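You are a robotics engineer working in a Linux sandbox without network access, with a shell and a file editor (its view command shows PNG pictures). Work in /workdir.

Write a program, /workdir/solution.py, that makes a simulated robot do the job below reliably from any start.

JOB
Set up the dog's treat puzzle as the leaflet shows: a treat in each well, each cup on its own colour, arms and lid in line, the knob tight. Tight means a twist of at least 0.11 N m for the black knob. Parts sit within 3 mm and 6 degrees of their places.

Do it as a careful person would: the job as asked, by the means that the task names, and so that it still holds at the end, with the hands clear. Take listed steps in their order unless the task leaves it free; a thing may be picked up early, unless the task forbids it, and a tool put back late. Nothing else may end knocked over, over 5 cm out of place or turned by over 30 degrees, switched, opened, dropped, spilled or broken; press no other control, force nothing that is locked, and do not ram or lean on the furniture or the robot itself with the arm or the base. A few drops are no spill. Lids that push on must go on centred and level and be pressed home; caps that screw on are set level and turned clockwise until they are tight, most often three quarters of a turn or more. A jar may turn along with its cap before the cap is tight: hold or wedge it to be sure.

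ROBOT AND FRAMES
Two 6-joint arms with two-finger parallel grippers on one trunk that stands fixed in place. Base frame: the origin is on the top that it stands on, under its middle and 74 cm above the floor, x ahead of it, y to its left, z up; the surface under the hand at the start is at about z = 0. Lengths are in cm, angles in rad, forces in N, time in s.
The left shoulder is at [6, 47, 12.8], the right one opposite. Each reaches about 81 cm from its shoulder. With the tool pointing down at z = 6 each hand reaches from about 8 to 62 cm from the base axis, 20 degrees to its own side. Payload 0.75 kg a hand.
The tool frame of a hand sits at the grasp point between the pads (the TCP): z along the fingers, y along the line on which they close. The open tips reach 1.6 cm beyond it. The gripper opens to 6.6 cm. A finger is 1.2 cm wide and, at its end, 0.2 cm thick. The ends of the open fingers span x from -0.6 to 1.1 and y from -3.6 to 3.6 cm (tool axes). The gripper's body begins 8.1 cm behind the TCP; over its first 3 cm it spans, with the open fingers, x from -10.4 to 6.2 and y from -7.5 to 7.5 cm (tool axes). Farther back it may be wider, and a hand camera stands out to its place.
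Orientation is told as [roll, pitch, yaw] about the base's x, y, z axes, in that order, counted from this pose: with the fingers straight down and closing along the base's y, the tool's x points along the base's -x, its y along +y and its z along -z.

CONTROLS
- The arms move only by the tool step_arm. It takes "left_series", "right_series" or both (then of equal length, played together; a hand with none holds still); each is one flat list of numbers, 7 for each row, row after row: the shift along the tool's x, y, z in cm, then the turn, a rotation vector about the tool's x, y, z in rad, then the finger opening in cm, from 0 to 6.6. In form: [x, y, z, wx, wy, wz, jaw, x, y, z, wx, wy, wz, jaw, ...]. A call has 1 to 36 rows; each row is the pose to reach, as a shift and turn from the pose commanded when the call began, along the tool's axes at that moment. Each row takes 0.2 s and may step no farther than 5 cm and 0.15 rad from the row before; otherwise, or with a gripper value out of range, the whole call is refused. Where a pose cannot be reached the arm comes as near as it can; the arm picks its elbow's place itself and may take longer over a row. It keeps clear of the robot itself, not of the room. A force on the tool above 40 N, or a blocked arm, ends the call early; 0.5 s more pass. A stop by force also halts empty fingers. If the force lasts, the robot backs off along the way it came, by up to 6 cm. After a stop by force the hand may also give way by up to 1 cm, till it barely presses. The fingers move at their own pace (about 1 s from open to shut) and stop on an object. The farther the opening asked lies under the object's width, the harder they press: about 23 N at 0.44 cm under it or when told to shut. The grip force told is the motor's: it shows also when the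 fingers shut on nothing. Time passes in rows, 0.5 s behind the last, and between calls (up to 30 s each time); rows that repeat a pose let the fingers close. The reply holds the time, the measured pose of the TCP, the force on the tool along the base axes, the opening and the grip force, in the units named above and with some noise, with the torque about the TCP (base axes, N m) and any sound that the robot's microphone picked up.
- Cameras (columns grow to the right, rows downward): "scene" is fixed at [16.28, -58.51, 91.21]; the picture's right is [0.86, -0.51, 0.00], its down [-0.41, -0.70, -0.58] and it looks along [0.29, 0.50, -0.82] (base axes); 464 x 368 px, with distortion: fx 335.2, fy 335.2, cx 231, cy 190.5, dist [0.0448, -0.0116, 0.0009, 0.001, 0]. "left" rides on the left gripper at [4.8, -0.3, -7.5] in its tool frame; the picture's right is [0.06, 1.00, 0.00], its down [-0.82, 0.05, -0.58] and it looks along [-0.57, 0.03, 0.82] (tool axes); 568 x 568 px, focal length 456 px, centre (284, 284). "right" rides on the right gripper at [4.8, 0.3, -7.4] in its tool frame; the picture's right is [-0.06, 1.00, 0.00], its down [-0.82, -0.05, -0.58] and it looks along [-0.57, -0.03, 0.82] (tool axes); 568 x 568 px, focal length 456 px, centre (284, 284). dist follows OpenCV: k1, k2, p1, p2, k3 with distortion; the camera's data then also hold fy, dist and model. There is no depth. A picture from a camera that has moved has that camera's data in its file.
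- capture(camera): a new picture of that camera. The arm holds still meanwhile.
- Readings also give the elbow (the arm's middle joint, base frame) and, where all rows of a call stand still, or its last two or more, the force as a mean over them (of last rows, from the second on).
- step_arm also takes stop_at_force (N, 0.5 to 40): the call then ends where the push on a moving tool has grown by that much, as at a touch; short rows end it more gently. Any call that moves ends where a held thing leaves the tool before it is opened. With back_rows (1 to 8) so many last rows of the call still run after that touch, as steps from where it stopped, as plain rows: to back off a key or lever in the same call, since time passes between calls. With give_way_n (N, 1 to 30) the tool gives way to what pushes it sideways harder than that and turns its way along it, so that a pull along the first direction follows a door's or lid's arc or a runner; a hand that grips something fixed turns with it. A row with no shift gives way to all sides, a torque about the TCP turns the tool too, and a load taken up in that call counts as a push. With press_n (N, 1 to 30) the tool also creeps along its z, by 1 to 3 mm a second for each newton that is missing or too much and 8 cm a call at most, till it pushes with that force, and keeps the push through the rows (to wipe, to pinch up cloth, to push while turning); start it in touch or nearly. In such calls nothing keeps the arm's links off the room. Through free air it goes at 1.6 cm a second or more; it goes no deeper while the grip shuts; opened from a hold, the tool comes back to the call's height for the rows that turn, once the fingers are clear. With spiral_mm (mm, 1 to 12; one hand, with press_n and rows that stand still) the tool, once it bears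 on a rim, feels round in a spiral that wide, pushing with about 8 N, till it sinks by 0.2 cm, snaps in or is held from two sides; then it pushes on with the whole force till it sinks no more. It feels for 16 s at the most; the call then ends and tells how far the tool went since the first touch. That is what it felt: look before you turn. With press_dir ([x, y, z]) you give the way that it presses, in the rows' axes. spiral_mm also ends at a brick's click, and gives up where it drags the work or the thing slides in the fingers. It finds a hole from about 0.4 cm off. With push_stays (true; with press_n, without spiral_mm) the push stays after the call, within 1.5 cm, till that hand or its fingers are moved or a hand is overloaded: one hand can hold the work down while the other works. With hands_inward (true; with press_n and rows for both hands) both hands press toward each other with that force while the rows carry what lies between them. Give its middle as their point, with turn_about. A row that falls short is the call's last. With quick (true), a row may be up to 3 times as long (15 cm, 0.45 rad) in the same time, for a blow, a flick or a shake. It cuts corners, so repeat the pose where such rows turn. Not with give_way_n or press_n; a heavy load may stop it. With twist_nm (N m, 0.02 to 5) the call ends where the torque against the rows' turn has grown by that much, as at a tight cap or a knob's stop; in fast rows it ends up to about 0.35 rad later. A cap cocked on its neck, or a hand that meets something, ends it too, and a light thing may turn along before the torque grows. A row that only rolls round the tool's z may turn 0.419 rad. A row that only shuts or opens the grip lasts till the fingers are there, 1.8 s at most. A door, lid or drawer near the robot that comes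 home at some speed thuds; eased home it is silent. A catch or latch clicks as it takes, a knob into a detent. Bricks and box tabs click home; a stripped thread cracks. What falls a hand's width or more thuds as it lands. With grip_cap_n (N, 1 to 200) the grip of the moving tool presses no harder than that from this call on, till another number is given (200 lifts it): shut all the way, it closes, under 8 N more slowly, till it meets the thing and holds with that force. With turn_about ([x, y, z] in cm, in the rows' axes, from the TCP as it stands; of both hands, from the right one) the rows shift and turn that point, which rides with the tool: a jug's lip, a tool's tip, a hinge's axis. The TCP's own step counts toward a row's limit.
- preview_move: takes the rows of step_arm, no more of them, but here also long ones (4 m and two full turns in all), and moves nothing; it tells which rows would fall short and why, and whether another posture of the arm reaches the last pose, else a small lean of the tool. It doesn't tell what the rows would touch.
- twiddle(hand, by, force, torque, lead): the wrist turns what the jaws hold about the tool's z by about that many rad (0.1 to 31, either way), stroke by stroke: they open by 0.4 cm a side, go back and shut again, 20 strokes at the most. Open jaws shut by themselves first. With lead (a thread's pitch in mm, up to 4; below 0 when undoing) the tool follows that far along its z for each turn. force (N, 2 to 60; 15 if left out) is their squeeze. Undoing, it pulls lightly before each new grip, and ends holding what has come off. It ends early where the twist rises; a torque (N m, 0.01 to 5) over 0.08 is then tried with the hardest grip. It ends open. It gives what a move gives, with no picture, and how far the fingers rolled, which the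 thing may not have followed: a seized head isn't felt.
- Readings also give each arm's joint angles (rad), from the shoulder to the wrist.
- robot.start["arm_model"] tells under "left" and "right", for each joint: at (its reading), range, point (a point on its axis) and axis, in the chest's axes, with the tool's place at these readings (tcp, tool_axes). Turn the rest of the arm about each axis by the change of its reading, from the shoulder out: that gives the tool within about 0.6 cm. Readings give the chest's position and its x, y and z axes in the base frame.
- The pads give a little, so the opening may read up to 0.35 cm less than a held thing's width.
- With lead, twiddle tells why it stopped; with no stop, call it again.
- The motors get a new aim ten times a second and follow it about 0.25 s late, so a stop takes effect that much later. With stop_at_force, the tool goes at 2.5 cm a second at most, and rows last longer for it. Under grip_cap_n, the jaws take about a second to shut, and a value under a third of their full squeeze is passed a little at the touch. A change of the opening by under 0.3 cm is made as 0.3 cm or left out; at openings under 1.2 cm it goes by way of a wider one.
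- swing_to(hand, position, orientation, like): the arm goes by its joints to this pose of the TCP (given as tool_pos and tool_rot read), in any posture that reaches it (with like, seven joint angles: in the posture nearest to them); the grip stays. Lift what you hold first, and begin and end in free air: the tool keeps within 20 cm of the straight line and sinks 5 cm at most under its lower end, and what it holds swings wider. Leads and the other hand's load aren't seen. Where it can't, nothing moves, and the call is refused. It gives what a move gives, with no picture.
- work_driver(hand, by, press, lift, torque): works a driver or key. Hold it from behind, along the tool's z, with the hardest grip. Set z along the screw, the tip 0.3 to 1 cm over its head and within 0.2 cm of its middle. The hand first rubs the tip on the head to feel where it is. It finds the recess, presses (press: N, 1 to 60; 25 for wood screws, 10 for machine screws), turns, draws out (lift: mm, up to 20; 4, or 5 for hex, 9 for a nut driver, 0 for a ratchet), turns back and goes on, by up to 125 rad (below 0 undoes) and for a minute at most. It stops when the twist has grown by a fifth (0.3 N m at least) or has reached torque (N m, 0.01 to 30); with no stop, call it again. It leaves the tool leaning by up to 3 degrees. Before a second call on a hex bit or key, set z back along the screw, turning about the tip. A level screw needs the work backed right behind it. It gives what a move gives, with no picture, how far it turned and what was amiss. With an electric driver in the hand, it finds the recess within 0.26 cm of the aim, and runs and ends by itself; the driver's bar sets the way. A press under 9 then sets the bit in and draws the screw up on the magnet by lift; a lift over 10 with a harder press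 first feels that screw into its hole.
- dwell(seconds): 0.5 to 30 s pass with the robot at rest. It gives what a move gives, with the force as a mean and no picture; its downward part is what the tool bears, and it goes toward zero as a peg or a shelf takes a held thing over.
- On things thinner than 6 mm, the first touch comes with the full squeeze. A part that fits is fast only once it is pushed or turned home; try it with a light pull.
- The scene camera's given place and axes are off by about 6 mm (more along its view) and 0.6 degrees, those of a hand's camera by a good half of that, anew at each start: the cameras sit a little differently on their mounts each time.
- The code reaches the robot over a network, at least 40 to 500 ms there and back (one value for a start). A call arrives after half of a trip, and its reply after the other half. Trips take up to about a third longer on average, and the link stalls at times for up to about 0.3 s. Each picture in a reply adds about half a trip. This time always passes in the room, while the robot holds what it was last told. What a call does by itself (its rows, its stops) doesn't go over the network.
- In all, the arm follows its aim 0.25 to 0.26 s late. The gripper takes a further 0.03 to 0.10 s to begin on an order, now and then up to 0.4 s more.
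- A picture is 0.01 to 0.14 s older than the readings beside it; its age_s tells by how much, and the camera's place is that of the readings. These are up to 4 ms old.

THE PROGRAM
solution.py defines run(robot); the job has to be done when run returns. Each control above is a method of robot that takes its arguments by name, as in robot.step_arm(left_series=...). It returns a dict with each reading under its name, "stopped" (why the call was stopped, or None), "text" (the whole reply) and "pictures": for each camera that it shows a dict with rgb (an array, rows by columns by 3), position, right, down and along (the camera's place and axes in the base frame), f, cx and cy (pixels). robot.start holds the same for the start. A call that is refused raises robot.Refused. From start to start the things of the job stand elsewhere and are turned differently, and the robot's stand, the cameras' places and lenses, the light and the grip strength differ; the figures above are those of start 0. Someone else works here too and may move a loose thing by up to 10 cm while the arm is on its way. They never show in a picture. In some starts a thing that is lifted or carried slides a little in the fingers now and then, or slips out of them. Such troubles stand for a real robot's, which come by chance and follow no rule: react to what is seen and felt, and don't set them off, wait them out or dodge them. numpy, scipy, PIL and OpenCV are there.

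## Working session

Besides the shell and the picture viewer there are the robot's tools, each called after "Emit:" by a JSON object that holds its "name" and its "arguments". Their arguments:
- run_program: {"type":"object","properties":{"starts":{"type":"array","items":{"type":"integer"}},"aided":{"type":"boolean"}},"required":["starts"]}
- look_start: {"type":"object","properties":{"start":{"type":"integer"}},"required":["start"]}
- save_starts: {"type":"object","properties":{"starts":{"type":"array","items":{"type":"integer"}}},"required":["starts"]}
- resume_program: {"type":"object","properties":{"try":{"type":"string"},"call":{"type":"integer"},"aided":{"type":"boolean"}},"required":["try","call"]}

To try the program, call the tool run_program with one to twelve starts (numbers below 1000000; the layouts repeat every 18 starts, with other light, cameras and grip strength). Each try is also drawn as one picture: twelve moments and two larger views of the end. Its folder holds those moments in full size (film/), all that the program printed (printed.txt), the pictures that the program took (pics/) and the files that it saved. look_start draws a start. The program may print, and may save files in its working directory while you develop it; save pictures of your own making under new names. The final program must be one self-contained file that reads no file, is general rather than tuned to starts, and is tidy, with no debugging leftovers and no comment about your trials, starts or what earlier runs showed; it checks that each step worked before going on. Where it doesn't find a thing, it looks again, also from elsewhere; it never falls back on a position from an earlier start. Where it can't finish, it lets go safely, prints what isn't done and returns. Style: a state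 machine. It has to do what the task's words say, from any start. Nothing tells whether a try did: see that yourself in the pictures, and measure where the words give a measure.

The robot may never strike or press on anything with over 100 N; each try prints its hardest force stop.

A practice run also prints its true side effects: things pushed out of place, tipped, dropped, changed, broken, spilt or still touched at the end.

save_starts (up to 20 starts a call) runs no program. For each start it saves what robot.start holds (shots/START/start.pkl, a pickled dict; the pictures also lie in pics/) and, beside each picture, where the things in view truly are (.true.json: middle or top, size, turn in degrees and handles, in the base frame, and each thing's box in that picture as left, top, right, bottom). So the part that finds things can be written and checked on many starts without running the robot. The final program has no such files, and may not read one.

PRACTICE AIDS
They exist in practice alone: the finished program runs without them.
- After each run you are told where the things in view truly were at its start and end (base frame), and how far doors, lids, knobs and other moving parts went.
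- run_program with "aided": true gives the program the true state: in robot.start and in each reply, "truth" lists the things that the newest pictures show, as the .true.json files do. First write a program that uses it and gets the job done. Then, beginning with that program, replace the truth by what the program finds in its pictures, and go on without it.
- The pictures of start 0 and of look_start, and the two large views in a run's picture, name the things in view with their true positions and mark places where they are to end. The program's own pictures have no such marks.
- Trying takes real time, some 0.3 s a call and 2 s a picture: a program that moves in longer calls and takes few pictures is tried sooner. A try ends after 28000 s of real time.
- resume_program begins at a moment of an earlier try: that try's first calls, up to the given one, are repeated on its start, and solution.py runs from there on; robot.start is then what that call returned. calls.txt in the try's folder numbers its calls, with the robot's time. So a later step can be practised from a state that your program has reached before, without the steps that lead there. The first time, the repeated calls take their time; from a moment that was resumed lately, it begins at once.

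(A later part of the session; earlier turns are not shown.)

```bash
cd /workdir && cat src/e_hand.py src/d_arm.py
```

```text
class Setback(Exception):
    """Something went wrong that another try may mend."""


class Hand:
    """An arm with its gripper and camera, moved by calibrated poses."""

    STICKY = np.array([2.0, 2.0, 2.0, 1.8, 1.8, 5.0]) / 1000    # smaller joint steps are left out
    LEAN = 0.02
    SLIPS = sorted(product((0.0, 0.6, -0.6), (0.0, 0.35), (0.0, 0.15, -0.15, 0.35, -0.35)), key=norm)    # x, z, pitch

    def __init__(self, robot, index, name, calibration):
        self.robot, self.index, self.name, self.calibration = robot, index, name, calibration
        self.arm = Arm(robot.start, name)
        self.friction = Friction(self.arm)
        self.note(robot.start)
        self.mount = compose(invert(self.reading), self.camera_of(robot.start["pictures"][name]))
        self.mount_shift = np.zeros(3)
        self.gains = np.ones(3)
        self.jaw, self.load = FULL_OPENING, None
        self.forget_command()

    # what the readings mean

    @staticmethod
    def camera_of(picture):
        u, _, v = np.linalg.svd(np.c_[picture["right"], picture["down"], picture["along"]])
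        return np.array(picture["position"], float), u @ v

    def note(self, reply):
        axes = Rotation.from_euler("xyz", reply[self.name + "_tool_rot"]).as_matrix() @ DOWN
        self.reading = np.array(reply[self.name + "_tool_pos"], float), axes
        self.opening = reply[self.name + "_opening"]
        self.twist = -axes[:, 2] @ reply[self.name + "_moment"] / max(abs(axes[2, 2]), 0.5)

    @property
    def joints(self):
        return self.arm.inverse(self.reading)

    @property
    def tool(self):
        return self.tool_at(self.joints)

    def offsets(self, q, errors):
        return errors[:6] + np.r_[0.0, errors[6:8] * self.arm.loads(q), 0.0, 0.0, 0.0]

    def tool_at(self, q, state=None):
        errors = self.calibration.of(self.index, state)
        position, axes = self.arm.forward(q + self.offsets(q, errors))
        return position + errors[8:11], axes

    def joints_for(self, pose):
        errors = self.calibration.of(self.index)
        q = self.arm.inverse((pose[0] - errors[8:11], pose[1]))
        return q - self.offsets(q, errors)

    def poses(self, reading, state=None):
        """The poses of tool and camera that belong to a reading."""
        errors = self.calibration.of(self.index, state)
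        tool = self.tool_at(self.arm.inverse(reading), state)
        mount = self.mount[0] + self.mount_shift + errors[11:14], rexp(errors[14:17]) @ self.mount[1]
        return tool, compose(tool, mount)

    def margin(self, pose):
        return self.arm.margin(self.joints_for(pose))

    # the camera

    def snap(self):
        return dict(self.robot.capture(camera=self.name)["pictures"][self.name], reading=self.reading)

    def view(self, picture):
        view = View(picture, self.gains, picture["reading"], *self.poses(picture["reading"]))
        view.hide_fingers(self.opening)
        return view

    def look(self):
        """A new view, in which the load is measured and then counts as hidden."""
        view = self.view(self.snap())
        if self.load:
            self.measure_load(view)
            view.cover(apply(compose(view.tool, self.load.pose), self.load.shape.hull), 4, view.hidden)
        return view

    def fits_round(self, shape):
        return -0.55 < self.opening - 2 * shape.half_width < 0.3

    def measure_load(self, view):
        """Finds how the load sits, also if it has slid or swung in the fingers."""
        shape, best = self.load.shape, None
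        if not self.fits_round(shape):
            raise Setback(f"the {self.load.name} has slipped out")
        pads = np.array([shape.pad, 0.0, TIP[2] - shape.bite / 2])
        spread = [0.3, 0.05, 0.08, 0.003, 0.003, 0.003] if shape.is_round else [0.3, 0.1, 0.15, 0.01, 0.05, 0.02]
        model = replace(shape, colour=None, outline=None) if shape.is_round else shape
        for x, z, pitch in self.SLIPS:
            slip = pads - ry(pitch) @ pads + [x, 0.0, z], ry(pitch)
            guess = compose(view.tool, compose(slip, self.load.pose))
            fit = fit_shape(view, model, guess, spread, 14, view.tool[1], apply(view.tool, pads))
            best = fit if best is None or fit.match > best.match + 0.12 else best
            if best.match > 0.8:
                break
        if best.match > 0.55:
            self.load.pose = compose(invert(view.tool), best.pose)

    def learn_camera(self, pictures):
        """Takes white balance and the camera's true place from pictures of the table with open fingers."""
        self.gains = table_gains(pictures)
        shifts = [fit_mount(View(picture, self.gains, None, None, self.mount), self.opening) for picture in pictures]
        shifts = [shift for shift in shifts if shift is not None]
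        if shifts:
            self.mount_shift = np.median(shifts, axis=0)
        return bool(shifts)

    # moving

    def forget_command(self):
        self.friction.reset()
        self.command = self.arm.forward(self.joints + self.friction.lag(self.joints, 0.0))

    def row(self, pose):
        shift, turn = compose(invert(self.command), pose)
        return [float(value) for value in (*shift, *rlog(turn), self.jaw)]

    def send(self, commands, **options):
        series = [value for pose in commands for value in self.row(pose)]
        reply = self.robot.step_arm(**{self.name + "_series": series}, **options)
        self.note(reply)
        self.command = commands[-1]
        if reply["stopped"] or "out of reach" in reply["text"]:
            self.forget_command()
        if reply["stopped"]:
            raise Setback(f"the {self.name} hand was stopped: {reply['stopped']}")

    def follow(self, targets, touching=False):
        """Plays joint targets, leading each joint that has to move by its friction."""
        start, way, commands = self.joints, np.zeros(6), []
        last, aim = start.copy(), self.arm.inverse(self.command)
        for q in targets:
            moves = np.abs(q - last) > np.where(way * (q - last) > 0, 0.0, self.STICKY)
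            way[moves], last[moves] = np.sign(q - last)[moves], q[moves]
            aim = np.where(way != 0, last + self.friction.lag(q, way), aim)
            commands.append(self.arm.forward(aim))
        self.send(commands)
        if not touching:
            self.friction.learn(start, self.joints, aim, way)
            if np.abs(self.friction.state[:6]).max() > 0.05:
                self.forget_command()

    def travel(self, path, touching=False):
        for i in range(0, len(path), 24):
            self.follow([self.joints_for(pose) for pose in path[i:i + 24]], touching)

    def roll(self, angle):
        """Turns the last joint alone."""
        calls = int(np.ceil(abs(angle) / 3.0))
        for _ in range(calls):
            turns = np.linspace(0.0, angle / calls, 2 + int(abs(angle) / calls / 0.3))[1:]
            self.follow(self.joints + np.outer(turns, np.eye(6)[5]), touching=True)

    def slide(self, pose, step=1.5):
        self.travel(self.arm.path([self.tool, pose], step))

    def miss(self, pose, point):
        return apply(pose, point) - apply(self.tool, point)

    def nudge(self, pose, point, height=0.0, touching=False):
        """A short move that brings a point of the tool to where it is at a pose.

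        The big joints move in jerks, so they stay where the wrist can make up for them.
        """
        start, q, goal = self.joints, self.joints_for(pose), apply(pose, point)

        def error(joints):
            tool = self.tool_at(joints)
            return np.r_[(goal - apply(tool, point))[:2], wrap(heading(pose[1]) - heading(tool[1]))]

        for stay in ([0, 1, 2], [1, 2], [0], []):
            end = q.copy()
            end[stay] = start[stay]
            slope = np.column_stack([(error(end) - error(end + 1e-4 * e)) / 1e-4 for e in np.eye(6)[3:]])
            end[3:] += np.linalg.solve(slope.T @ slope + 1e-3 * np.eye(3), slope.T @ error(end))
            tool = self.tool_at(end)
            if norm(rlog(pose[1].T @ tool[1])) < self.LEAN and (1 not in stay or abs(goal - apply(tool, point))[2] < height):
                break
        step = end - start
        rows = min(24, 1 + int(max(norm(pose[0] - self.tool[0]) / 0.5, np.abs(step).max() / 0.06)))
        run_up = end - np.sign(step) * (np.abs(step) > self.STICKY) * [0.0, 0.0, 0.0, 0.012, 0.012, 0.0]
        small = 1 in stay and np.abs(step).max() < 0.01
        self.follow([run_up, run_up, end] if small else np.linspace(start, end, rows + 1)[1:], touching)

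    def settle(self, pose, point, tolerance, height):
        """Nudges until a point of the tool is where it would be at the pose."""
        misses = []
        for _ in range(8):
            miss, turn = self.miss(pose, point), norm(rlog(pose[1].T @ self.tool[1]))
            if norm(miss[:2]) < tolerance and abs(miss[2]) < height and turn < 1.5 * self.LEAN:
                return
            misses.append(norm(miss))
            if len(misses) > 2 and min(misses[-2:]) > 0.8:
                break
            self.nudge(pose, point, height)
        miss = self.miss(pose, point)
        if norm(miss[:2]) > tolerance + 0.12 or abs(miss[2]) > height + 0.2:
            raise Setback(f"the {self.name} hand doesn't come to rest where it should")

    def feel_for_hole(self):
        """Presses the load down lightly and moves it in a small spiral until it sinks."""
        down = [float(value) for value in -self.command[1][2]]
        series = {self.name + "_series": self.row(self.command) * 3}
        self.note(self.robot.step_arm(**series, press_n=4, spiral_mm=3, press_dir=down))
        self.forget_command()

    def shut(self, squeeze):
        self.jaw = 0.0
        self.send([self.command] * 2, grip_cap_n=squeeze)

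    def open(self, opening):
        self.jaw = opening
        for _ in range(4):
            self.send([self.command] * 2)
            if self.opening > opening - 0.35:
                return
        raise Setback(f"the {self.name} fingers don't open")

    def let_go(self):
        if self.jaw == 0.0:
            self.open(min(self.opening + 1.5, FULL_OPENING))
        self.load = None

    def pause(self):
        self.send([self.command] * 3)

    def feel_twist(self):
        """The torque about the vertical that works against a clockwise turn."""
        self.pause()
        return self.twist

    def can_reach(self, pose):
        """Asks the robot, which also keeps clear of its own body."""
        row = self.row(self.arm.forward(self.joints_for(pose)))
        return "every row is in reach" in self.robot.preview_move(**{self.name + "_series": row})


# ---------------------------------------------------------------- the arms

class Arm:
    """Kinematics of one arm, in the frame of its own readings."""

    LEAST_BEND = 0.24

    def __init__(self, start, name):
        model = start["arm_model"][name]
        points = np.array(model["point"])
        upper = points[3] - points[1]
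        self.shoulder = points[1] + start["chest position"]
        self.upper, self.fore, self.hand = norm(upper), norm(points[5] - points[3]), norm(model["tcp"] - points[5])
        self.bend = np.arctan2(np.cross(UP, upper) @ model["axis"][1], upper[2]) - model["at"][1]
        self.limits = np.array(model["range"])[[0, 1, 3, 4, 5, 6]]
        self.side = np.sign(self.shoulder[1])

    def forward(self, q):
        swivel = rz(q[0])
        fore = swivel @ ry(q[1] + q[2])
        tool = fore @ rz(q[3]) @ ry(q[4]) @ rz(q[5])
        upper = swivel @ ry(q[1] + self.bend)
        return self.shoulder + self.upper * upper[:, 2] + self.fore * fore[:, 2] + self.hand * tool[:, 2], tool

    def inverse(self, pose):
        wrist = pose[0] - self.hand * pose[1][:, 2] - self.shoulder
        cosine = (wrist @ wrist - self.upper ** 2 - self.fore ** 2) / (2 * self.upper * self.fore)
        elbow = np.arccos(np.clip(cosine, -1.0, 1.0))
        swivel = np.arctan2(wrist[1], wrist[0])
        lift = (np.arctan2(norm(wrist[:2]), wrist[2]) - self.bend
                - np.arctan2(self.fore * np.sin(elbow), self.upper + self.fore * np.cos(elbow)))
        w = (rz(swivel) @ ry(lift + elbow + self.bend)).T @ pose[1]
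        return np.array([swivel, lift, elbow + self.bend, np.arctan2(w[1, 2], w[0, 2]),
                         np.arccos(np.clip(w[2, 2], -1.0, 1.0)), np.arctan2(w[2, 1], -w[2, 0])])

    def margin(self, q):
        """How far the joints are from their limits and the elbow from being stretched."""
        elbow = 0.4 * (q[2] - self.bend - self.LEAST_BEND)
        return min((q - self.limits[:, 0]).min(), (self.limits[:, 1] - q).min(), elbow)

    def loads(self, q):
        """Levers of the weight about shoulder and elbow, as shares of the longest."""
        fore, hand = np.sin(q[1] + q[2]), np.sin(q[1] + q[2] + q[4])
        return np.array([0.55 * np.sin(q[1] + self.bend) + 0.35 * fore + 0.1 * hand, 0.8 * fore + 0.2 * hand])

    def crowds_foot(self, tool):
        """The robot keeps a low gripper off the arm's foot; only the camera's side may come close."""
        body = tool[0] - 7.0 * tool[1][:, 2]
        is_narrow = abs(wrap(heading(tool[1]) - self.azimuth(body))) < 0.15 and tool[1][2, 0] > -0.01
        return norm((body - self.shoulder)[:2]) < (15.5 if is_narrow else 18.3)

    def azimuth(self, point):
        return np.arctan2(point[1] - self.shoulder[1], point[0] - self.shoulder[0])

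    def to_polar(self, pose):
        """Azimuth and radius about the shoulder, height, heading from the azimuth, and lean."""
        azimuth, yaw = self.azimuth(pose[0]), heading(pose[1])
        return np.r_[azimuth, norm((pose[0] - self.shoulder)[:2]), pose[0][2], wrap(yaw - azimuth),
                     rlog(rz(-yaw) @ pose[1] @ DOWN)]

    def from_polar(self, v):
        position = np.r_[self.shoulder[:2] + v[1] * np.array([np.cos(v[0]), np.sin(v[0])]), v[2]]
        return position, rz(v[0] + v[3]) @ rexp(v[4:]) @ DOWN

    def outlook(self, azimuth, radius, z, tilt):
        return self.from_polar(np.r_[azimuth, radius, z, 0.0, 0.0, -tilt, 0.0])

    def within_reach(self, pose, spare=0.0):
        """The pose, drawn in towards the shoulder as far as the arm's length demands."""
        wrist = pose[0] - self.hand * pose[1][:, 2] - self.shoulder
        longest = (self.upper + self.fore) * np.cos(self.LEAST_BEND / 2) - spare
        excess = norm(wrist[:2]) - np.sqrt(max(longest ** 2 - wrist[2] ** 2, 100.0))
        return pose[0] - max(excess, 0.0) * np.r_[wrist[:2], 0.0] / norm(wrist[:2]), pose[1]

    def path(self, waypoints, step=3.0):
        """Poses that swing round the shoulder through the waypoints and slow down at the end."""
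        corners = [self.to_polar(pose) for pose in waypoints]
        points = corners[:1]
        for a, b in zip(corners, corners[1:]):
            d = b - a
            rows = max(norm([d[0] * max(a[1], b[1]), d[1], d[2]]) / step, (abs(d[0] + d[3]) + norm(d[4:])) / 0.09)
            points += list(np.linspace(a, b, int(np.ceil(rows - 1e-3)) + 1)[1:])
        points = points + corners[-1:] if len(points) == 1 else points
        points.insert(-1, 0.3 * points[-2] + 0.7 * points[-1])
        return [self.within_reach(self.from_polar(v)) for v in points[1:]]


class Friction:
    """Kalman filter over how far an arm's joints trail their command.

    Per joint: the middle of its dead band, and the band's width as a share of the usual.
    """

    SLIP = np.array([2.0, 3.0, 3.0, 2.5, 2.5, 2.5]) / 1000
    SPREAD = np.array([4.0, 12.0, 8.0, 4.0, 5.0, 4.0]) / 1000

    def __init__(self, arm):
        self.arm = arm
        self.state = np.r_[np.zeros(6), np.ones(6)]
        self.cov = np.diag(np.r_[self.SPREAD, [0.3] * 6] ** 2)

    def usual(self, q):
        """Middle and half width of the dead bands; both grow with the arm's reach."""
        radius = norm((self.arm.forward(q)[0] - self.arm.shoulder)[:2])
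        middle = [0.0, np.interp(radius, [25, 60], [-1.0, -28.0]), 0.0, 0.0, 0.0, 0.0]
        band = [4.5, np.interp(radius, [25, 52], [7.0, 12.0]), 7.5, 3.0, 3.5, 4.5]
        return np.array(middle) / 1000, np.array(band) / 1000

    def lag(self, q, way):
        middle, band = self.usual(q)
        return middle + self.state[:6] + way * band * self.state[6:]

    def reset(self):
        self.state[:6], self.cov[:6], self.cov[:, :6] = 0.0, 0.0, 0.0
        self.cov[:6, :6] = np.diag(2 * self.SPREAD) ** 2

    def learn(self, start, q, aim, way):
        """Takes in a move from start to q, which drove the joints the given ways towards aim."""
        self.cov[:6, :6] += np.diag(self.SPREAD ** 2 * (0.01 + norm(q - start) ** 2))
        surprise = aim - q - self.lag(q, way)
        driven = (way != 0) & ((way * (q - start) > 0.002) | (way * surprise > 0))
        stretch = 0.04 / (self.arm.upper * np.sin(max(q[2] - self.arm.bend, 0.2) / 2))
        play = stretch * np.array([0.0, -0.5, 1.0, 0.0, -0.5, 0.0])
        noise = (np.diag(self.SLIP ** 2) + np.outer(play, play))[np.ix_(driven, driven)]
        slope = np.c_[np.eye(6), np.diag(way * self.usual(q)[1])][driven]
        gain = self.cov @ slope.T @ np.linalg.inv(slope @ self.cov @ slope.T + noise)
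        self.state += gain @ surprise[driven]
        self.state[6:] = np.clip(self.state[6:], 0.3, 2.5)
        self.cov -= gain @ slope @ self.cov


class Calibration:
    """Kalman filter over the errors of both arms and the pose of the board.

    Per arm: six joint offsets, two sags, the shift of its foot, and shift and turn of its camera.
    """

    SPREAD = np.r_[0.02, 0.012, 0.012, 0.05, 0.025, 0.05, 0.01, 0.01, 0.3, 0.3, 0.2, [0.04] * 3, [0.006] * 3]
    VIEW_NOISE = np.diag(np.square([0.04] * 3 + [0.002] * 3))
    BOARD_DRIFT = (0.05, 0.05, 0.002)
    SIZE = len(SPREAD)

    def __init__(self):
        self.state = np.zeros(2 * self.SIZE + 3)
        self.cov = np.diag(np.square(np.r_[self.SPREAD, self.SPREAD, 1.0, 1.0, 1.0]))

    def of(self, index, state=None):
        return (self.state if state is None else state)[index * self.SIZE:(index + 1) * self.SIZE]

    @property
    def board(self):
        x, y, yaw = self.state[-3:]
        return upright(x, y, 0.0, yaw)

    def update(self, hand, view, fit, known):
        """Takes in a fit of the board, made about the view's tool point; False if it makes no sense."""
        pivot, camera = view.tool[0], view.camera
        weight = fit.information @ np.linalg.inv(np.eye(6) + self.VIEW_NOISE @ fit.information)

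        def miss(state):
            x, y, yaw = state[-3:]
            expected = compose(camera, compose(invert(hand.poses(view.reading, state)[1]), upright(x, y, 0.0, yaw)))
            change = compose(fit.pose, invert(expected))
            return np.r_[apply(change, pivot) - pivot, rlog(change[1])]

        for has_moved in (False, True)[not known:]:
            prior, cov = self.state.copy(), self.cov.copy()
            if has_moved:
                prior[-3:] = *fit.pose[0][:2], heading(fit.pose[1])
            cov[-3:, -3:] += np.diag(np.square([5.0, 5.0, 0.3] if has_moved else self.BOARD_DRIFT))
            state, firmness = prior, np.linalg.inv(cov)
            for _ in range(2):
                residual = miss(state)
                slope = np.column_stack([(residual - miss(state + 1e-4 * e)) / 1e-4 for e in np.eye(len(state))])
                cov = np.linalg.inv(firmness + slope.T @ weight @ slope)
                state = prior + cov @ slope.T @ weight @ (residual + slope @ (state - prior))
            residual = miss(state)
            self.strain = residual @ weight @ residual + (state - prior) @ firmness @ (state - prior)
            if self.strain < 50:
                self.state, self.cov = state, (cov + cov.T) / 2
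                view.tool, view.camera = hand.poses(view.reading)
                return True
        return False
```

```bash
cd /workdir && cat src/a_head.py src/b_parts.py src/f_scene.py
```

```text
"""Sets up the dog's treat puzzle with two soft arms and their hand cameras.

Lengths are in cm, angles in rad. A pose is a pair (position, rotation matrix); the
origin of a part is the middle of its underside. The arms' readings are some degrees
off, so each hand is calibrated on its own fingers and on the puzzle board, and every
grasp and placement is aimed from a fresh close picture.
"""
from dataclasses import dataclass, field, replace
from itertools import chain, product, takewhile

import cv2
import numpy as np
from numpy.linalg import norm
from scipy import ndimage
from scipy.spatial.transform import Rotation

# ---------------------------------------------------------------- geometry

UP = np.array([0.0, 0.0, 1.0])
DOWN = np.diag([-1.0, 1.0, -1.0])


def rz(a):
    c, s = np.cos(a), np.sin(a)
    return np.array([[c, -s, 0.0], [s, c, 0.0], [0.0, 0.0, 1.0]])


def ry(a):
    c, s = np.cos(a), np.sin(a)
    return np.array([[c, 0.0, s], [0.0, 1.0, 0.0], [-s, 0.0, c]])


def rexp(w):
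    return cv2.Rodrigues(np.array(w, float))[0]


def rlog(R):
    return Rotation.from_matrix(R).as_rotvec()


def wrap(a, period=2 * np.pi):
    return (a + period / 2) % period - period / 2


def heading(R):
    """Turn about the vertical of a part, or of a tool that points downward."""
    return np.arctan2(-R[0, 1], R[1, 1])


def lean(R):
    return np.arccos(min(1.0, abs(R[2, 2])))


def attitude(yaw, tilt=0.0):
    """Tool axes with level jaws and the fingers tilted towards the heading yaw."""
    return rz(yaw) @ ry(-tilt) @ DOWN


def compose(a, b):
    return a[0] + a[1] @ b[0], a[1] @ b[1]


def invert(a):
    return -a[1].T @ a[0], a[1].T


def apply(pose, points):
    return pose[0] + np.asarray(points) @ pose[1].T


def raised(pose, dz):
    return pose[0] + dz * UP, pose[1]


def backed(tool, distance):
    """The tool's pose, drawn back along its fingers."""
    return tool[0] - distance * tool[1][:, 2], tool[1]


def upright(x, y, z, yaw=0.0):
    return np.array([x, y, z], float), rz(yaw)


def circle(radius, z=0.0, x=0.0, y=0.0, n=48):
    t = np.arange(n) * 2 * np.pi / n
    return np.c_[x + radius * np.cos(t), y + radius * np.sin(t), np.full(n, z)]


def slab(half_x, half_y, corner, levels):
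    """Hull points of a rounded box; levels are pairs (height, inset)."""
    return np.vstack([circle(corner - inset, z, sx * (half_x - corner), sy * (half_y - corner), n=24)
                      for z, inset in levels for sx in (-1, 1) for sy in (-1, 1)])


def turned(levels):
    """Hull points of a round thing; levels are pairs (height, radius)."""
    return np.vstack([circle(radius, z) for z, radius in levels])


# ---------------------------------------------------------------- the things

@dataclass
class Shape:
    colour: str
    half_length: float
    half_width: float
    height: float
    hull: np.ndarray
    outline: np.ndarray = None                      # what shows as its colour, if not the hull
    holes: list = field(default_factory=list)       # (x, radius) of rims in the top face
    spots: list = field(default_factory=list)       # (x, y, colour) of discs on the top face
    bite: float = 1.0                               # fingertips this far below the top
    pad: float = 0.25                               # held this far along the tool's x
    squeeze: float = 15.0                           # N
    roughness: float = 0.0                          # how far flutes stray from the hull

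    def __post_init__(self):
        self.is_round = self.half_length == self.half_width
        if self.is_round:
            self.top = np.vstack([circle(self.half_width * k, self.height, n=n) for k, n in ((1, 16), (0.5, 6))])
        else:
            self.top = np.array([(x, y, self.height) for x in np.linspace(-1, 1, 21) * self.half_length
                                 for y in np.linspace(-1, 1, 7) * self.half_width])


BOARD_TOP = 2.3
POST_TOP = 10.3
KNOB_LOOSE, KNOB_HOME = 9.85, 9.1                   # its underside before and after it is screwed down
RING_TOP = 3.0
TRAY_TOP = 0.4
SPOT_RADIUS = 2.9
SPOTS = {"red": (-11.5, -6.2), "yellow": (11.5, -6.2), "blue": (11.5, 6.2), "green": (-11.5, 6.2)}
ARM_WELL = 4.8
ARM_WELL_DEPTH = 1.8
BORE = (0.0, 0.65)


def arm_shape(colour):
    hull = slab(7.27, 2.365, 1.05, [(0.0, 0.0), (2.3, 0.0)])
    return Shape(colour, 7.25, 2.4, 2.3, hull, holes=[BORE, (-ARM_WELL, 1.58), (ARM_WELL, 1.58)], bite=1.9, squeeze=20.0)


def cup_shape(colour):
    return Shape(colour, 2.3, 2.3, 3.8, turned([(0.0, 2.3), (3.5, 2.3), (3.8, 2.15)]), bite=2.0, squeeze=10.0)


BOARD = Shape("wood", 15.5, 10.0, BOARD_TOP, slab(15.5, 10.0, 2.5, [(0.0, 0.0), (2.15, 0.0), (BOARD_TOP, 0.15)]),
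              spots=[(x, y, colour) for colour, (x, y) in SPOTS.items()])
POST = Shape("wood", 0.6, 0.6, POST_TOP, turned([(BOARD_TOP, 0.6), (POST_TOP, 0.6)]))
SUNK_TREAT = Shape(None, 1.2, 1.2, 1.5, circle(1.17, 1.5))
SHAPES = {
    "spacer": Shape("pale", 1.8, 1.8, 0.9, turned([(0.0, 1.8), (0.9, 1.8)]), outline=circle(1.775, 0.9), bite=0.72),
    "orange arm": arm_shape("orange"),
    "teal arm": arm_shape("teal"),
    "lid": Shape("purple", 7.25, 2.4, 1.2, slab(7.24, 2.335, 1.1, [(0.0, 0.0), (1.1, 0.0), (1.2, 0.09)]),
                 holes=[BORE], squeeze=20.0),
    "knob": Shape("dark", 1.7, 1.7, 2.8, turned([(0.0, 1.1), (1.5, 1.65), (2.6, 1.65), (2.8, 1.55)]),
                  bite=1.6, pad=0.0, roughness=0.08),
    "treat": Shape("brown", 1.2, 1.2, 1.6, turned([(0.0, 1.12), (0.1, 1.18), (1.5, 1.18), (1.6, 1.08)]),
                   bite=0.7, squeeze=5.0),
    **{colour + " cup": cup_shape(colour) for colour in SPOTS},
}


@dataclass(eq=False)
class Step:
    """One line of the leaflet: a kind of part and its seat, in the board's frame."""
    name: str
    where: str
    seat: tuple
    entry: float                # from this height down its underside is guided
    rim: float = 0.0            # the fingertips stay above this
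    carrier: "Step" = None      # the arm whose well is the seat


def leaflet():
    steps, z = [], BOARD_TOP
    for name in ("spacer", "orange arm", "teal arm", "lid", "knob"):
        layer = Step(name, "on the post", (0.0, 0.0, KNOB_LOOSE if name == "knob" else z), POST_TOP)
        z += SHAPES[name].height
        steps.append(layer)
        steps += [Step("treat", "in the " + name, (x, 0.0, z - ARM_WELL_DEPTH), z, z, layer)
                  for x, _ in SHAPES[name].holes[1:]]
    steps += [Step("treat", f"in the {colour} well", (x, y, BOARD_TOP), RING_TOP, RING_TOP)
              for colour, (x, y) in SPOTS.items()]
    steps += [Step(colour + " cup", "on its colour", (x, y, BOARD_TOP), BOARD_TOP + SHAPES["treat"].height)
              for colour, (x, y) in SPOTS.items()]
    return steps


FULL_OPENING = 6.6
TIP = np.array([0.3, 0.0, 1.6])                     # between the fingertips, in the tool frame


def finger_edge(opening, side):
    """The corners that outline a finger in its hand's camera, in the tool frame."""
    corners = np.array([[1.74, 1.56, -2.4], [0.815, 0.166, 1.6], [0.815, 0.0, 1.6],
                        [-0.172, 0.0, 1.6], [-1.586, 0.387, -2.4]])
    return (corners + [0.0, opening / 2, 0.0]) * [1.0, side, 1.0]


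def tip_level(tool):
    return apply(tool, TIP)[2] - 0.55 * abs(tool[1][2, 0])


def grip_pose(shape, pose, yaw, tilt, along):
    """The tool's pose when it holds an upright part, some way along it from its middle."""
    axes = attitude(yaw, tilt)
    middle = pose[0] + along * rz(yaw)[:, 0] + (shape.height - shape.bite / 2 + 0.45 * abs(np.sin(tilt))) * UP
    return middle - axes @ [shape.pad, 0.0, TIP[2] - shape.bite / 2 / np.cos(tilt)], axes


def gripper_gap(points, tool, opening):
    """Least distance from points to the fingers, the gripper's body and its camera."""
    x, y, z = apply(invert(tool), points[points[:, 2] > tip_level(tool) - 0.05]).T
    y, back = np.abs(y), TIP[2] - z
    fingers = [-back, back - 10, opening / 2 - y, y - opening / 2 - 0.2 - 0.37 * back,
               x - 0.9 - 0.25 * back, -0.3 - 0.36 * back - x]
    body = [z + 8.1, -24 - z, y - 7.5, x - 6.2, -10.4 - x]
    camera = [z + 6.5, -14 - z, y - 2.5, x - 7.5, 3.0 - x]
    return min(np.max(sides, axis=0).min(initial=20.0) for sides in (fingers, body, camera))


def part_gap(points, shape, pose):
    """Least distance from points to a carried part."""
    x, y, z = apply(invert(pose), points).T
    return np.max([np.abs(x) - shape.half_length, np.abs(y) - shape.half_width, -z], axis=0).min(initial=20.0)


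# ---------------------------------------------------------------- the scene

@dataclass(eq=False)
class Part:
    name: str
    pose: tuple         # in the base frame while loose, in the tool's while held, in the board's once placed

    @property
    def shape(self):
        return SHAPES[self.name]


class Scene:
    """What is known of the table and of the things on it."""

    CELLS = np.stack(np.meshgrid(np.arange(8.0, 86.0), np.arange(-75.0, 76.0), [0.0], indexing="ij"), -1)[:, :, 0]
    ROBOT = np.vstack([circle(radius, z, x, y, 24) for x, y, radius, top in
                       ((0, 0, 5, 40), (4, 47, 7, 14), (4, -47, 7, 14)) for z in range(2, top, 3)])

    def __init__(self, calibration):
        self.calibration = calibration
        self.loose, self.placed = [], {}
        self.bare, self.pale, self.filled = np.zeros((3, *self.CELLS.shape[:2]))
        self.walls = self.ROBOT

    @property
    def board(self):
        return self.calibration.board

    def on_board(self, but=None):
        return [(POST, self.board)] + [(part.shape, compose(self.board, part.pose))
                                       for part in self.placed.values() if part is not but]

    def lying(self, but=None):
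        return [(part.shape, part.pose) for part in self.loose if part is not but]

    def obstacles(self, but=None):
        things = [(BOARD, self.board)] + self.on_board(but) + self.lying(but)
        return np.vstack([self.walls] + [apply(pose, shape.top) for shape, pose in things])

    @staticmethod
    def hidden(view, things, margin=3):
        mask = view.hidden.copy()
        for shape, pose in things:
            body = apply(pose, shape.hull)
            if ((body - view.camera[0]) @ view.camera[1][:, 2]).max() > 1.0:
                view.cover(body, margin, mask)
        return mask

    def seat(self, step):
        x, y, z = step.seat
        if step.carrier in self.placed:
            carrier = self.placed[step.carrier].pose
            x, y = carrier[0][:2] + rz(wrap(heading(carrier[1]), np.pi))[:2, :2] @ [x, y]
        return compose(self.board, upright(x, y, z))

    def turn_layer(self, layer, yaw):
        """Notes the turn of an arm or the lid on the post; treats ride along."""
        turn = np.zeros(3), rz(wrap(yaw - heading(self.placed[layer].pose[1]), np.pi))
        for step, part in self.placed.items():
            if layer in (step, step.carrier):
                part.pose = compose(turn, part.pose)

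    def clutter(self, view, shape, z, but=None):
        """Mask of what may hide a part that stands at a height, or be taken for it."""
        things = [(other, pose) for other, pose in self.on_board(but) if pose[0][2] + other.height > z + 0.5]
        mask = self.hidden(view, things, 2)
        if shape.colour in SPOTS:
            view.cover(apply(self.board, circle(SPOT_RADIUS, BOARD_TOP, *SPOTS[shape.colour])), 2, mask)
        return mask

    def sight(self, view, name):
        """Fits of the loose parts of a kind that a picture shows on the table or in the tray."""
        hidden = self.hidden(view, [(BOARD, self.board)] + self.on_board(), 1)
        shape = SHAPES[name]
        for fit in find_parts(view, name, TRAY_TOP * (name == "treat"), hidden):
            table = share_around(view, "table", shape, fit.pose, hidden)
            if name == "treat":
                if share_around(view, "orange", shape, fit.pose, hidden) < 0.4:
                    yield fit
            elif table > 0.45:
                yield fit

    def sight_strays(self, view, name):
        """Fits of the parts of a kind that have fallen onto the board or the topmost layer."""
        layers = [(shape, pose) for shape, pose in self.on_board() if not shape.is_round]
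        for support, pose in [(BOARD, self.board)] + layers[-1:]:
            z = pose[0][2] + support.height
            for fit in find_parts(view, name, z, self.clutter(view, SHAPES[name], z)):
                is_known = any(norm(there[0] - fit.pose[0]) < 2.2 for _, there in self.on_board())
                if part_gap(fit.pose[0][None], support, pose) < 0.0 and fit.match > 0.75 and not is_known:
                    yield fit

    def sightings(self, view, names, strays=False):
        """The loose parts in a picture, each with how well it is seen."""
        return [(fit.match * fit.seen / norm(fit.pose[0] - view.camera[0]), Part(name, fit.pose)) for name in names
                for fit in chain(self.sight(view, name), self.sight_strays(view, name) if strays else ())]

    def adopt(self, sightings):
        """Of several sightings of one part the best counts."""
        found = []
        for _, part in sorted(sightings, key=lambda sighting: -sighting[0]):
            same = [other for other in found if other.name == part.name
                    and (part.name != "treat" or norm(other.pose[0] - part.pose[0]) < 2.2)]
            if not same and norm(self.walls - part.pose[0], axis=1).min() > 2.0:
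                found.append(part)
        names = {part.name for part in found}
        self.loose = [part for part in self.loose if part.name not in names] + found

    def map_table(self, view):
        uv = view.project(self.CELLS)
        near = norm(self.CELLS - view.camera[0], axis=-1) < 75
        seen = near & view.shows(uv, self.hidden(view, [(BOARD, self.board)] + self.on_board() + self.lying()))
        self.filled += seen
        self.bare += seen * (sample(view.masks["table"], uv) > 0.5)
        self.pale += seen * (sample(view.masks["pale"], uv) > 0.5)

    def distance_to(self, points):
        gaps = self.CELLS[:, :, None, :2] - np.asarray(points)[:, :2]
        return norm(gaps, axis=-1).min(-1, initial=99.0)

    def tray_cells(self):
        """The cells round treats that lie close to at least two others."""
        treats = np.array([part.pose[0] for part in self.loose if part.name == "treat"]).reshape(-1, 3)
        near = (norm(treats[:, None] - treats, axis=-1) < 8.0).sum(1) > 2
        return self.distance_to(treats[near]) < 6.5

    def raise_walls(self):
        """Pale things that hide the table, like leaflet, jar and wall, rise steeply from their near side."""
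        covered = (self.bare < 0.3 * self.filled) & ~self.tray_cells()
        pale = ndimage.uniform_filter(1.0 * (covered & (self.pale > 0)), 5) > 0.3
        blocked = ndimage.binary_opening(ndimage.binary_closing(covered & pale, np.ones((5, 5))), np.ones((4, 4)))
        depth = np.zeros(blocked.shape)
        for i in range(1, len(depth)):
            depth[i] = np.where(blocked[i], depth[i - 1] + 1, np.where(self.filled[i] == 0, depth[i - 1], 0))
        cells, height = self.CELLS[depth > 0], np.minimum(2.0 + 3.0 * depth[depth > 0], 32.0)
        shell = (ndimage.binary_erosion(depth > 0) == 0)[depth > 0]
        columns = [cells[shell & (height > z)] + z * UP for z in range(1, 32, 3)]
        self.walls = np.vstack([self.ROBOT, (cells + height[:, None] * UP)[height < 32]] + columns)

    def room(self, but):
        """For each cell, how far the bare table reaches round it."""
        free = (self.bare > 0.5 * self.filled) & ~self.tray_cells()
        for shape, pose in [(BOARD, self.board)] + self.lying(but):
            free &= self.distance_to(apply(pose, shape.top)) > 1.2
        return ndimage.distance_transform_edt(np.pad(free, 1))[1:-1, 1:-1]


# ---------------------------------------------------------------- planning

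TILTS = (0.0, 0.12, 0.24, 0.36, 0.48, 0.6, -0.15, -0.3)
TRAVEL_HEIGHT = 18.0


@dataclass
class Stance:
    """How a hand holds a part, and at which heading; the cost is infinite where it can't."""
    hand: Hand
    tilt: float
    along: float
    yaw: float = 0.0
    cost: float = np.inf


def grips(hands, shape):
    return [Stance(hand, tilt, along) for hand in hands for tilt in TILTS
            for along in ((0.0,) if shape.is_round else (0.0, 4.5, -4.5))]


def jaw_for(shape):
    return min(2 * shape.half_width + 1.3, FULL_OPENING)


def best_stance(grip, shape, pose, lift, obstacles, ruled_out):
    """The best heading at which a grip holds a part at a pose and can lift it clear."""
    hand, best = grip.hand, replace(grip, cost=np.inf)
    azimuth = hand.arm.azimuth(pose[0])
    yaws = azimuth + np.arange(24) * np.pi / 12 if shape.is_round else heading(pose[1]) + np.array([0.0, np.pi])
    obstacles = obstacles[norm((obstacles - pose[0])[:, :2], axis=1) < 26]
    for yaw in sorted(yaws, key=lambda yaw: abs(wrap(yaw - azimuth))):
        cost = 0.25 * abs(wrap(yaw - azimuth))
        if cost > best.cost:
            break
        tool = grip_pose(shape, pose, yaw, grip.tilt, grip.along)
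        margin = min(hand.margin(tool), hand.margin(raised(tool, lift)))
        if margin < 0.025 or hand.arm.crowds_foot(tool) or any(
                name == hand.name and norm(tool[0] - other[0]) < 2 and norm(rlog(tool[1].T @ other[1])) < 0.1
                for name, other in ruled_out):
            continue
        gap = gripper_gap(obstacles, tool, jaw_for(shape))
        cost += 6 * max(0.0, 0.2 - margin) + 0.5 * max(0.0, 2.2 - gap) ** 2
        if gap > 0.3 and cost < best.cost:
            best = replace(grip, yaw=yaw, cost=cost)
    return best


def best_move(picks, puts):
    """The cheapest pair of stances with the same grip: its cost and the first of the two."""
    return min(((pick.cost + put.cost + 2.5 * abs(pick.tilt) + 0.25 * abs(pick.along), pick)
                for pick, put in zip(picks, puts)), key=lambda move: move[0])


def stroke_of(grip, shape, pose, obstacles):
    """The headings from which and to which a grip can turn a part clockwise on the spot."""
    hand, azimuth = grip.hand, grip.hand.arm.azimuth(pose[0])
    obstacles = obstacles[norm((obstacles - pose[0])[:, :2], axis=1) < 26]

    def is_free(yaw):
        tool = grip_pose(shape, pose, yaw, grip.tilt, 0.0)
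        return (min(hand.margin(tool), hand.margin(raised(tool, 3.0))) > 0.04 and not hand.arm.crowds_foot(tool)
                and gripper_gap(obstacles, tool, FULL_OPENING) > 1.0)

    return [max(takewhile(is_free, azimuth + way * np.arange(0.0, 3.0, 0.1)), key=lambda yaw: way * yaw, default=azimuth)
            for way in (1, -1)]


def clearance(hand, tool, obstacles):
    """Least distance from obstacles to a hand at a pose and to what it carries."""
    free, load = gripper_gap(obstacles, tool, hand.opening), hand.load
    return min(free, part_gap(obstacles, load.shape, compose(tool, load.pose))) if load else free


def route(hand, goal, obstacles):
    """A path to a pose that passes over the puzzle and, drawn in if need be, round tall things."""
    arm, start = hand.arm, hand.tool
    if norm((goal[0] - start[0])[:2]) < 2.0 and norm(rlog(goal[1].T @ start[1])) < 0.15:
        return arm.path([start, goal])
    over = [raised(pose, max(0.0, TRAVEL_HEIGHT - pose[0][2])) for pose in (start, goal)]
    wanted, best = min(2.0, *(clearance(hand, pose, obstacles) for pose in (start, goal))) - 0.2, None
    for radius in (90, 48, 40, 30):
        inner = [arm.from_polar(np.minimum(arm.to_polar(pose), [9, radius, 99, 9, 9, 9, 9])) for pose in over]
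        path = arm.path([start, over[0], *inner, over[1], goal])
        least = min(clearance(hand, pose, obstacles) for pose in path)
        if best is None or least > best[0] + 0.1:
            best = least, path
        if least > wanted:
            break
    return best[1]


def viewpoint(hand, point, distance, turn=0.0, tilt=0.0):
    """A pose from which the hand's camera has a point above its fingers."""
    axes = attitude(hand.arm.azimuth(point) + turn, tilt)
    position = point - axes @ (hand.mount[0] + distance * np.array([-0.34, 0.0, 0.94]))
    return hand.arm.within_reach((position, axes), 1.5)
```

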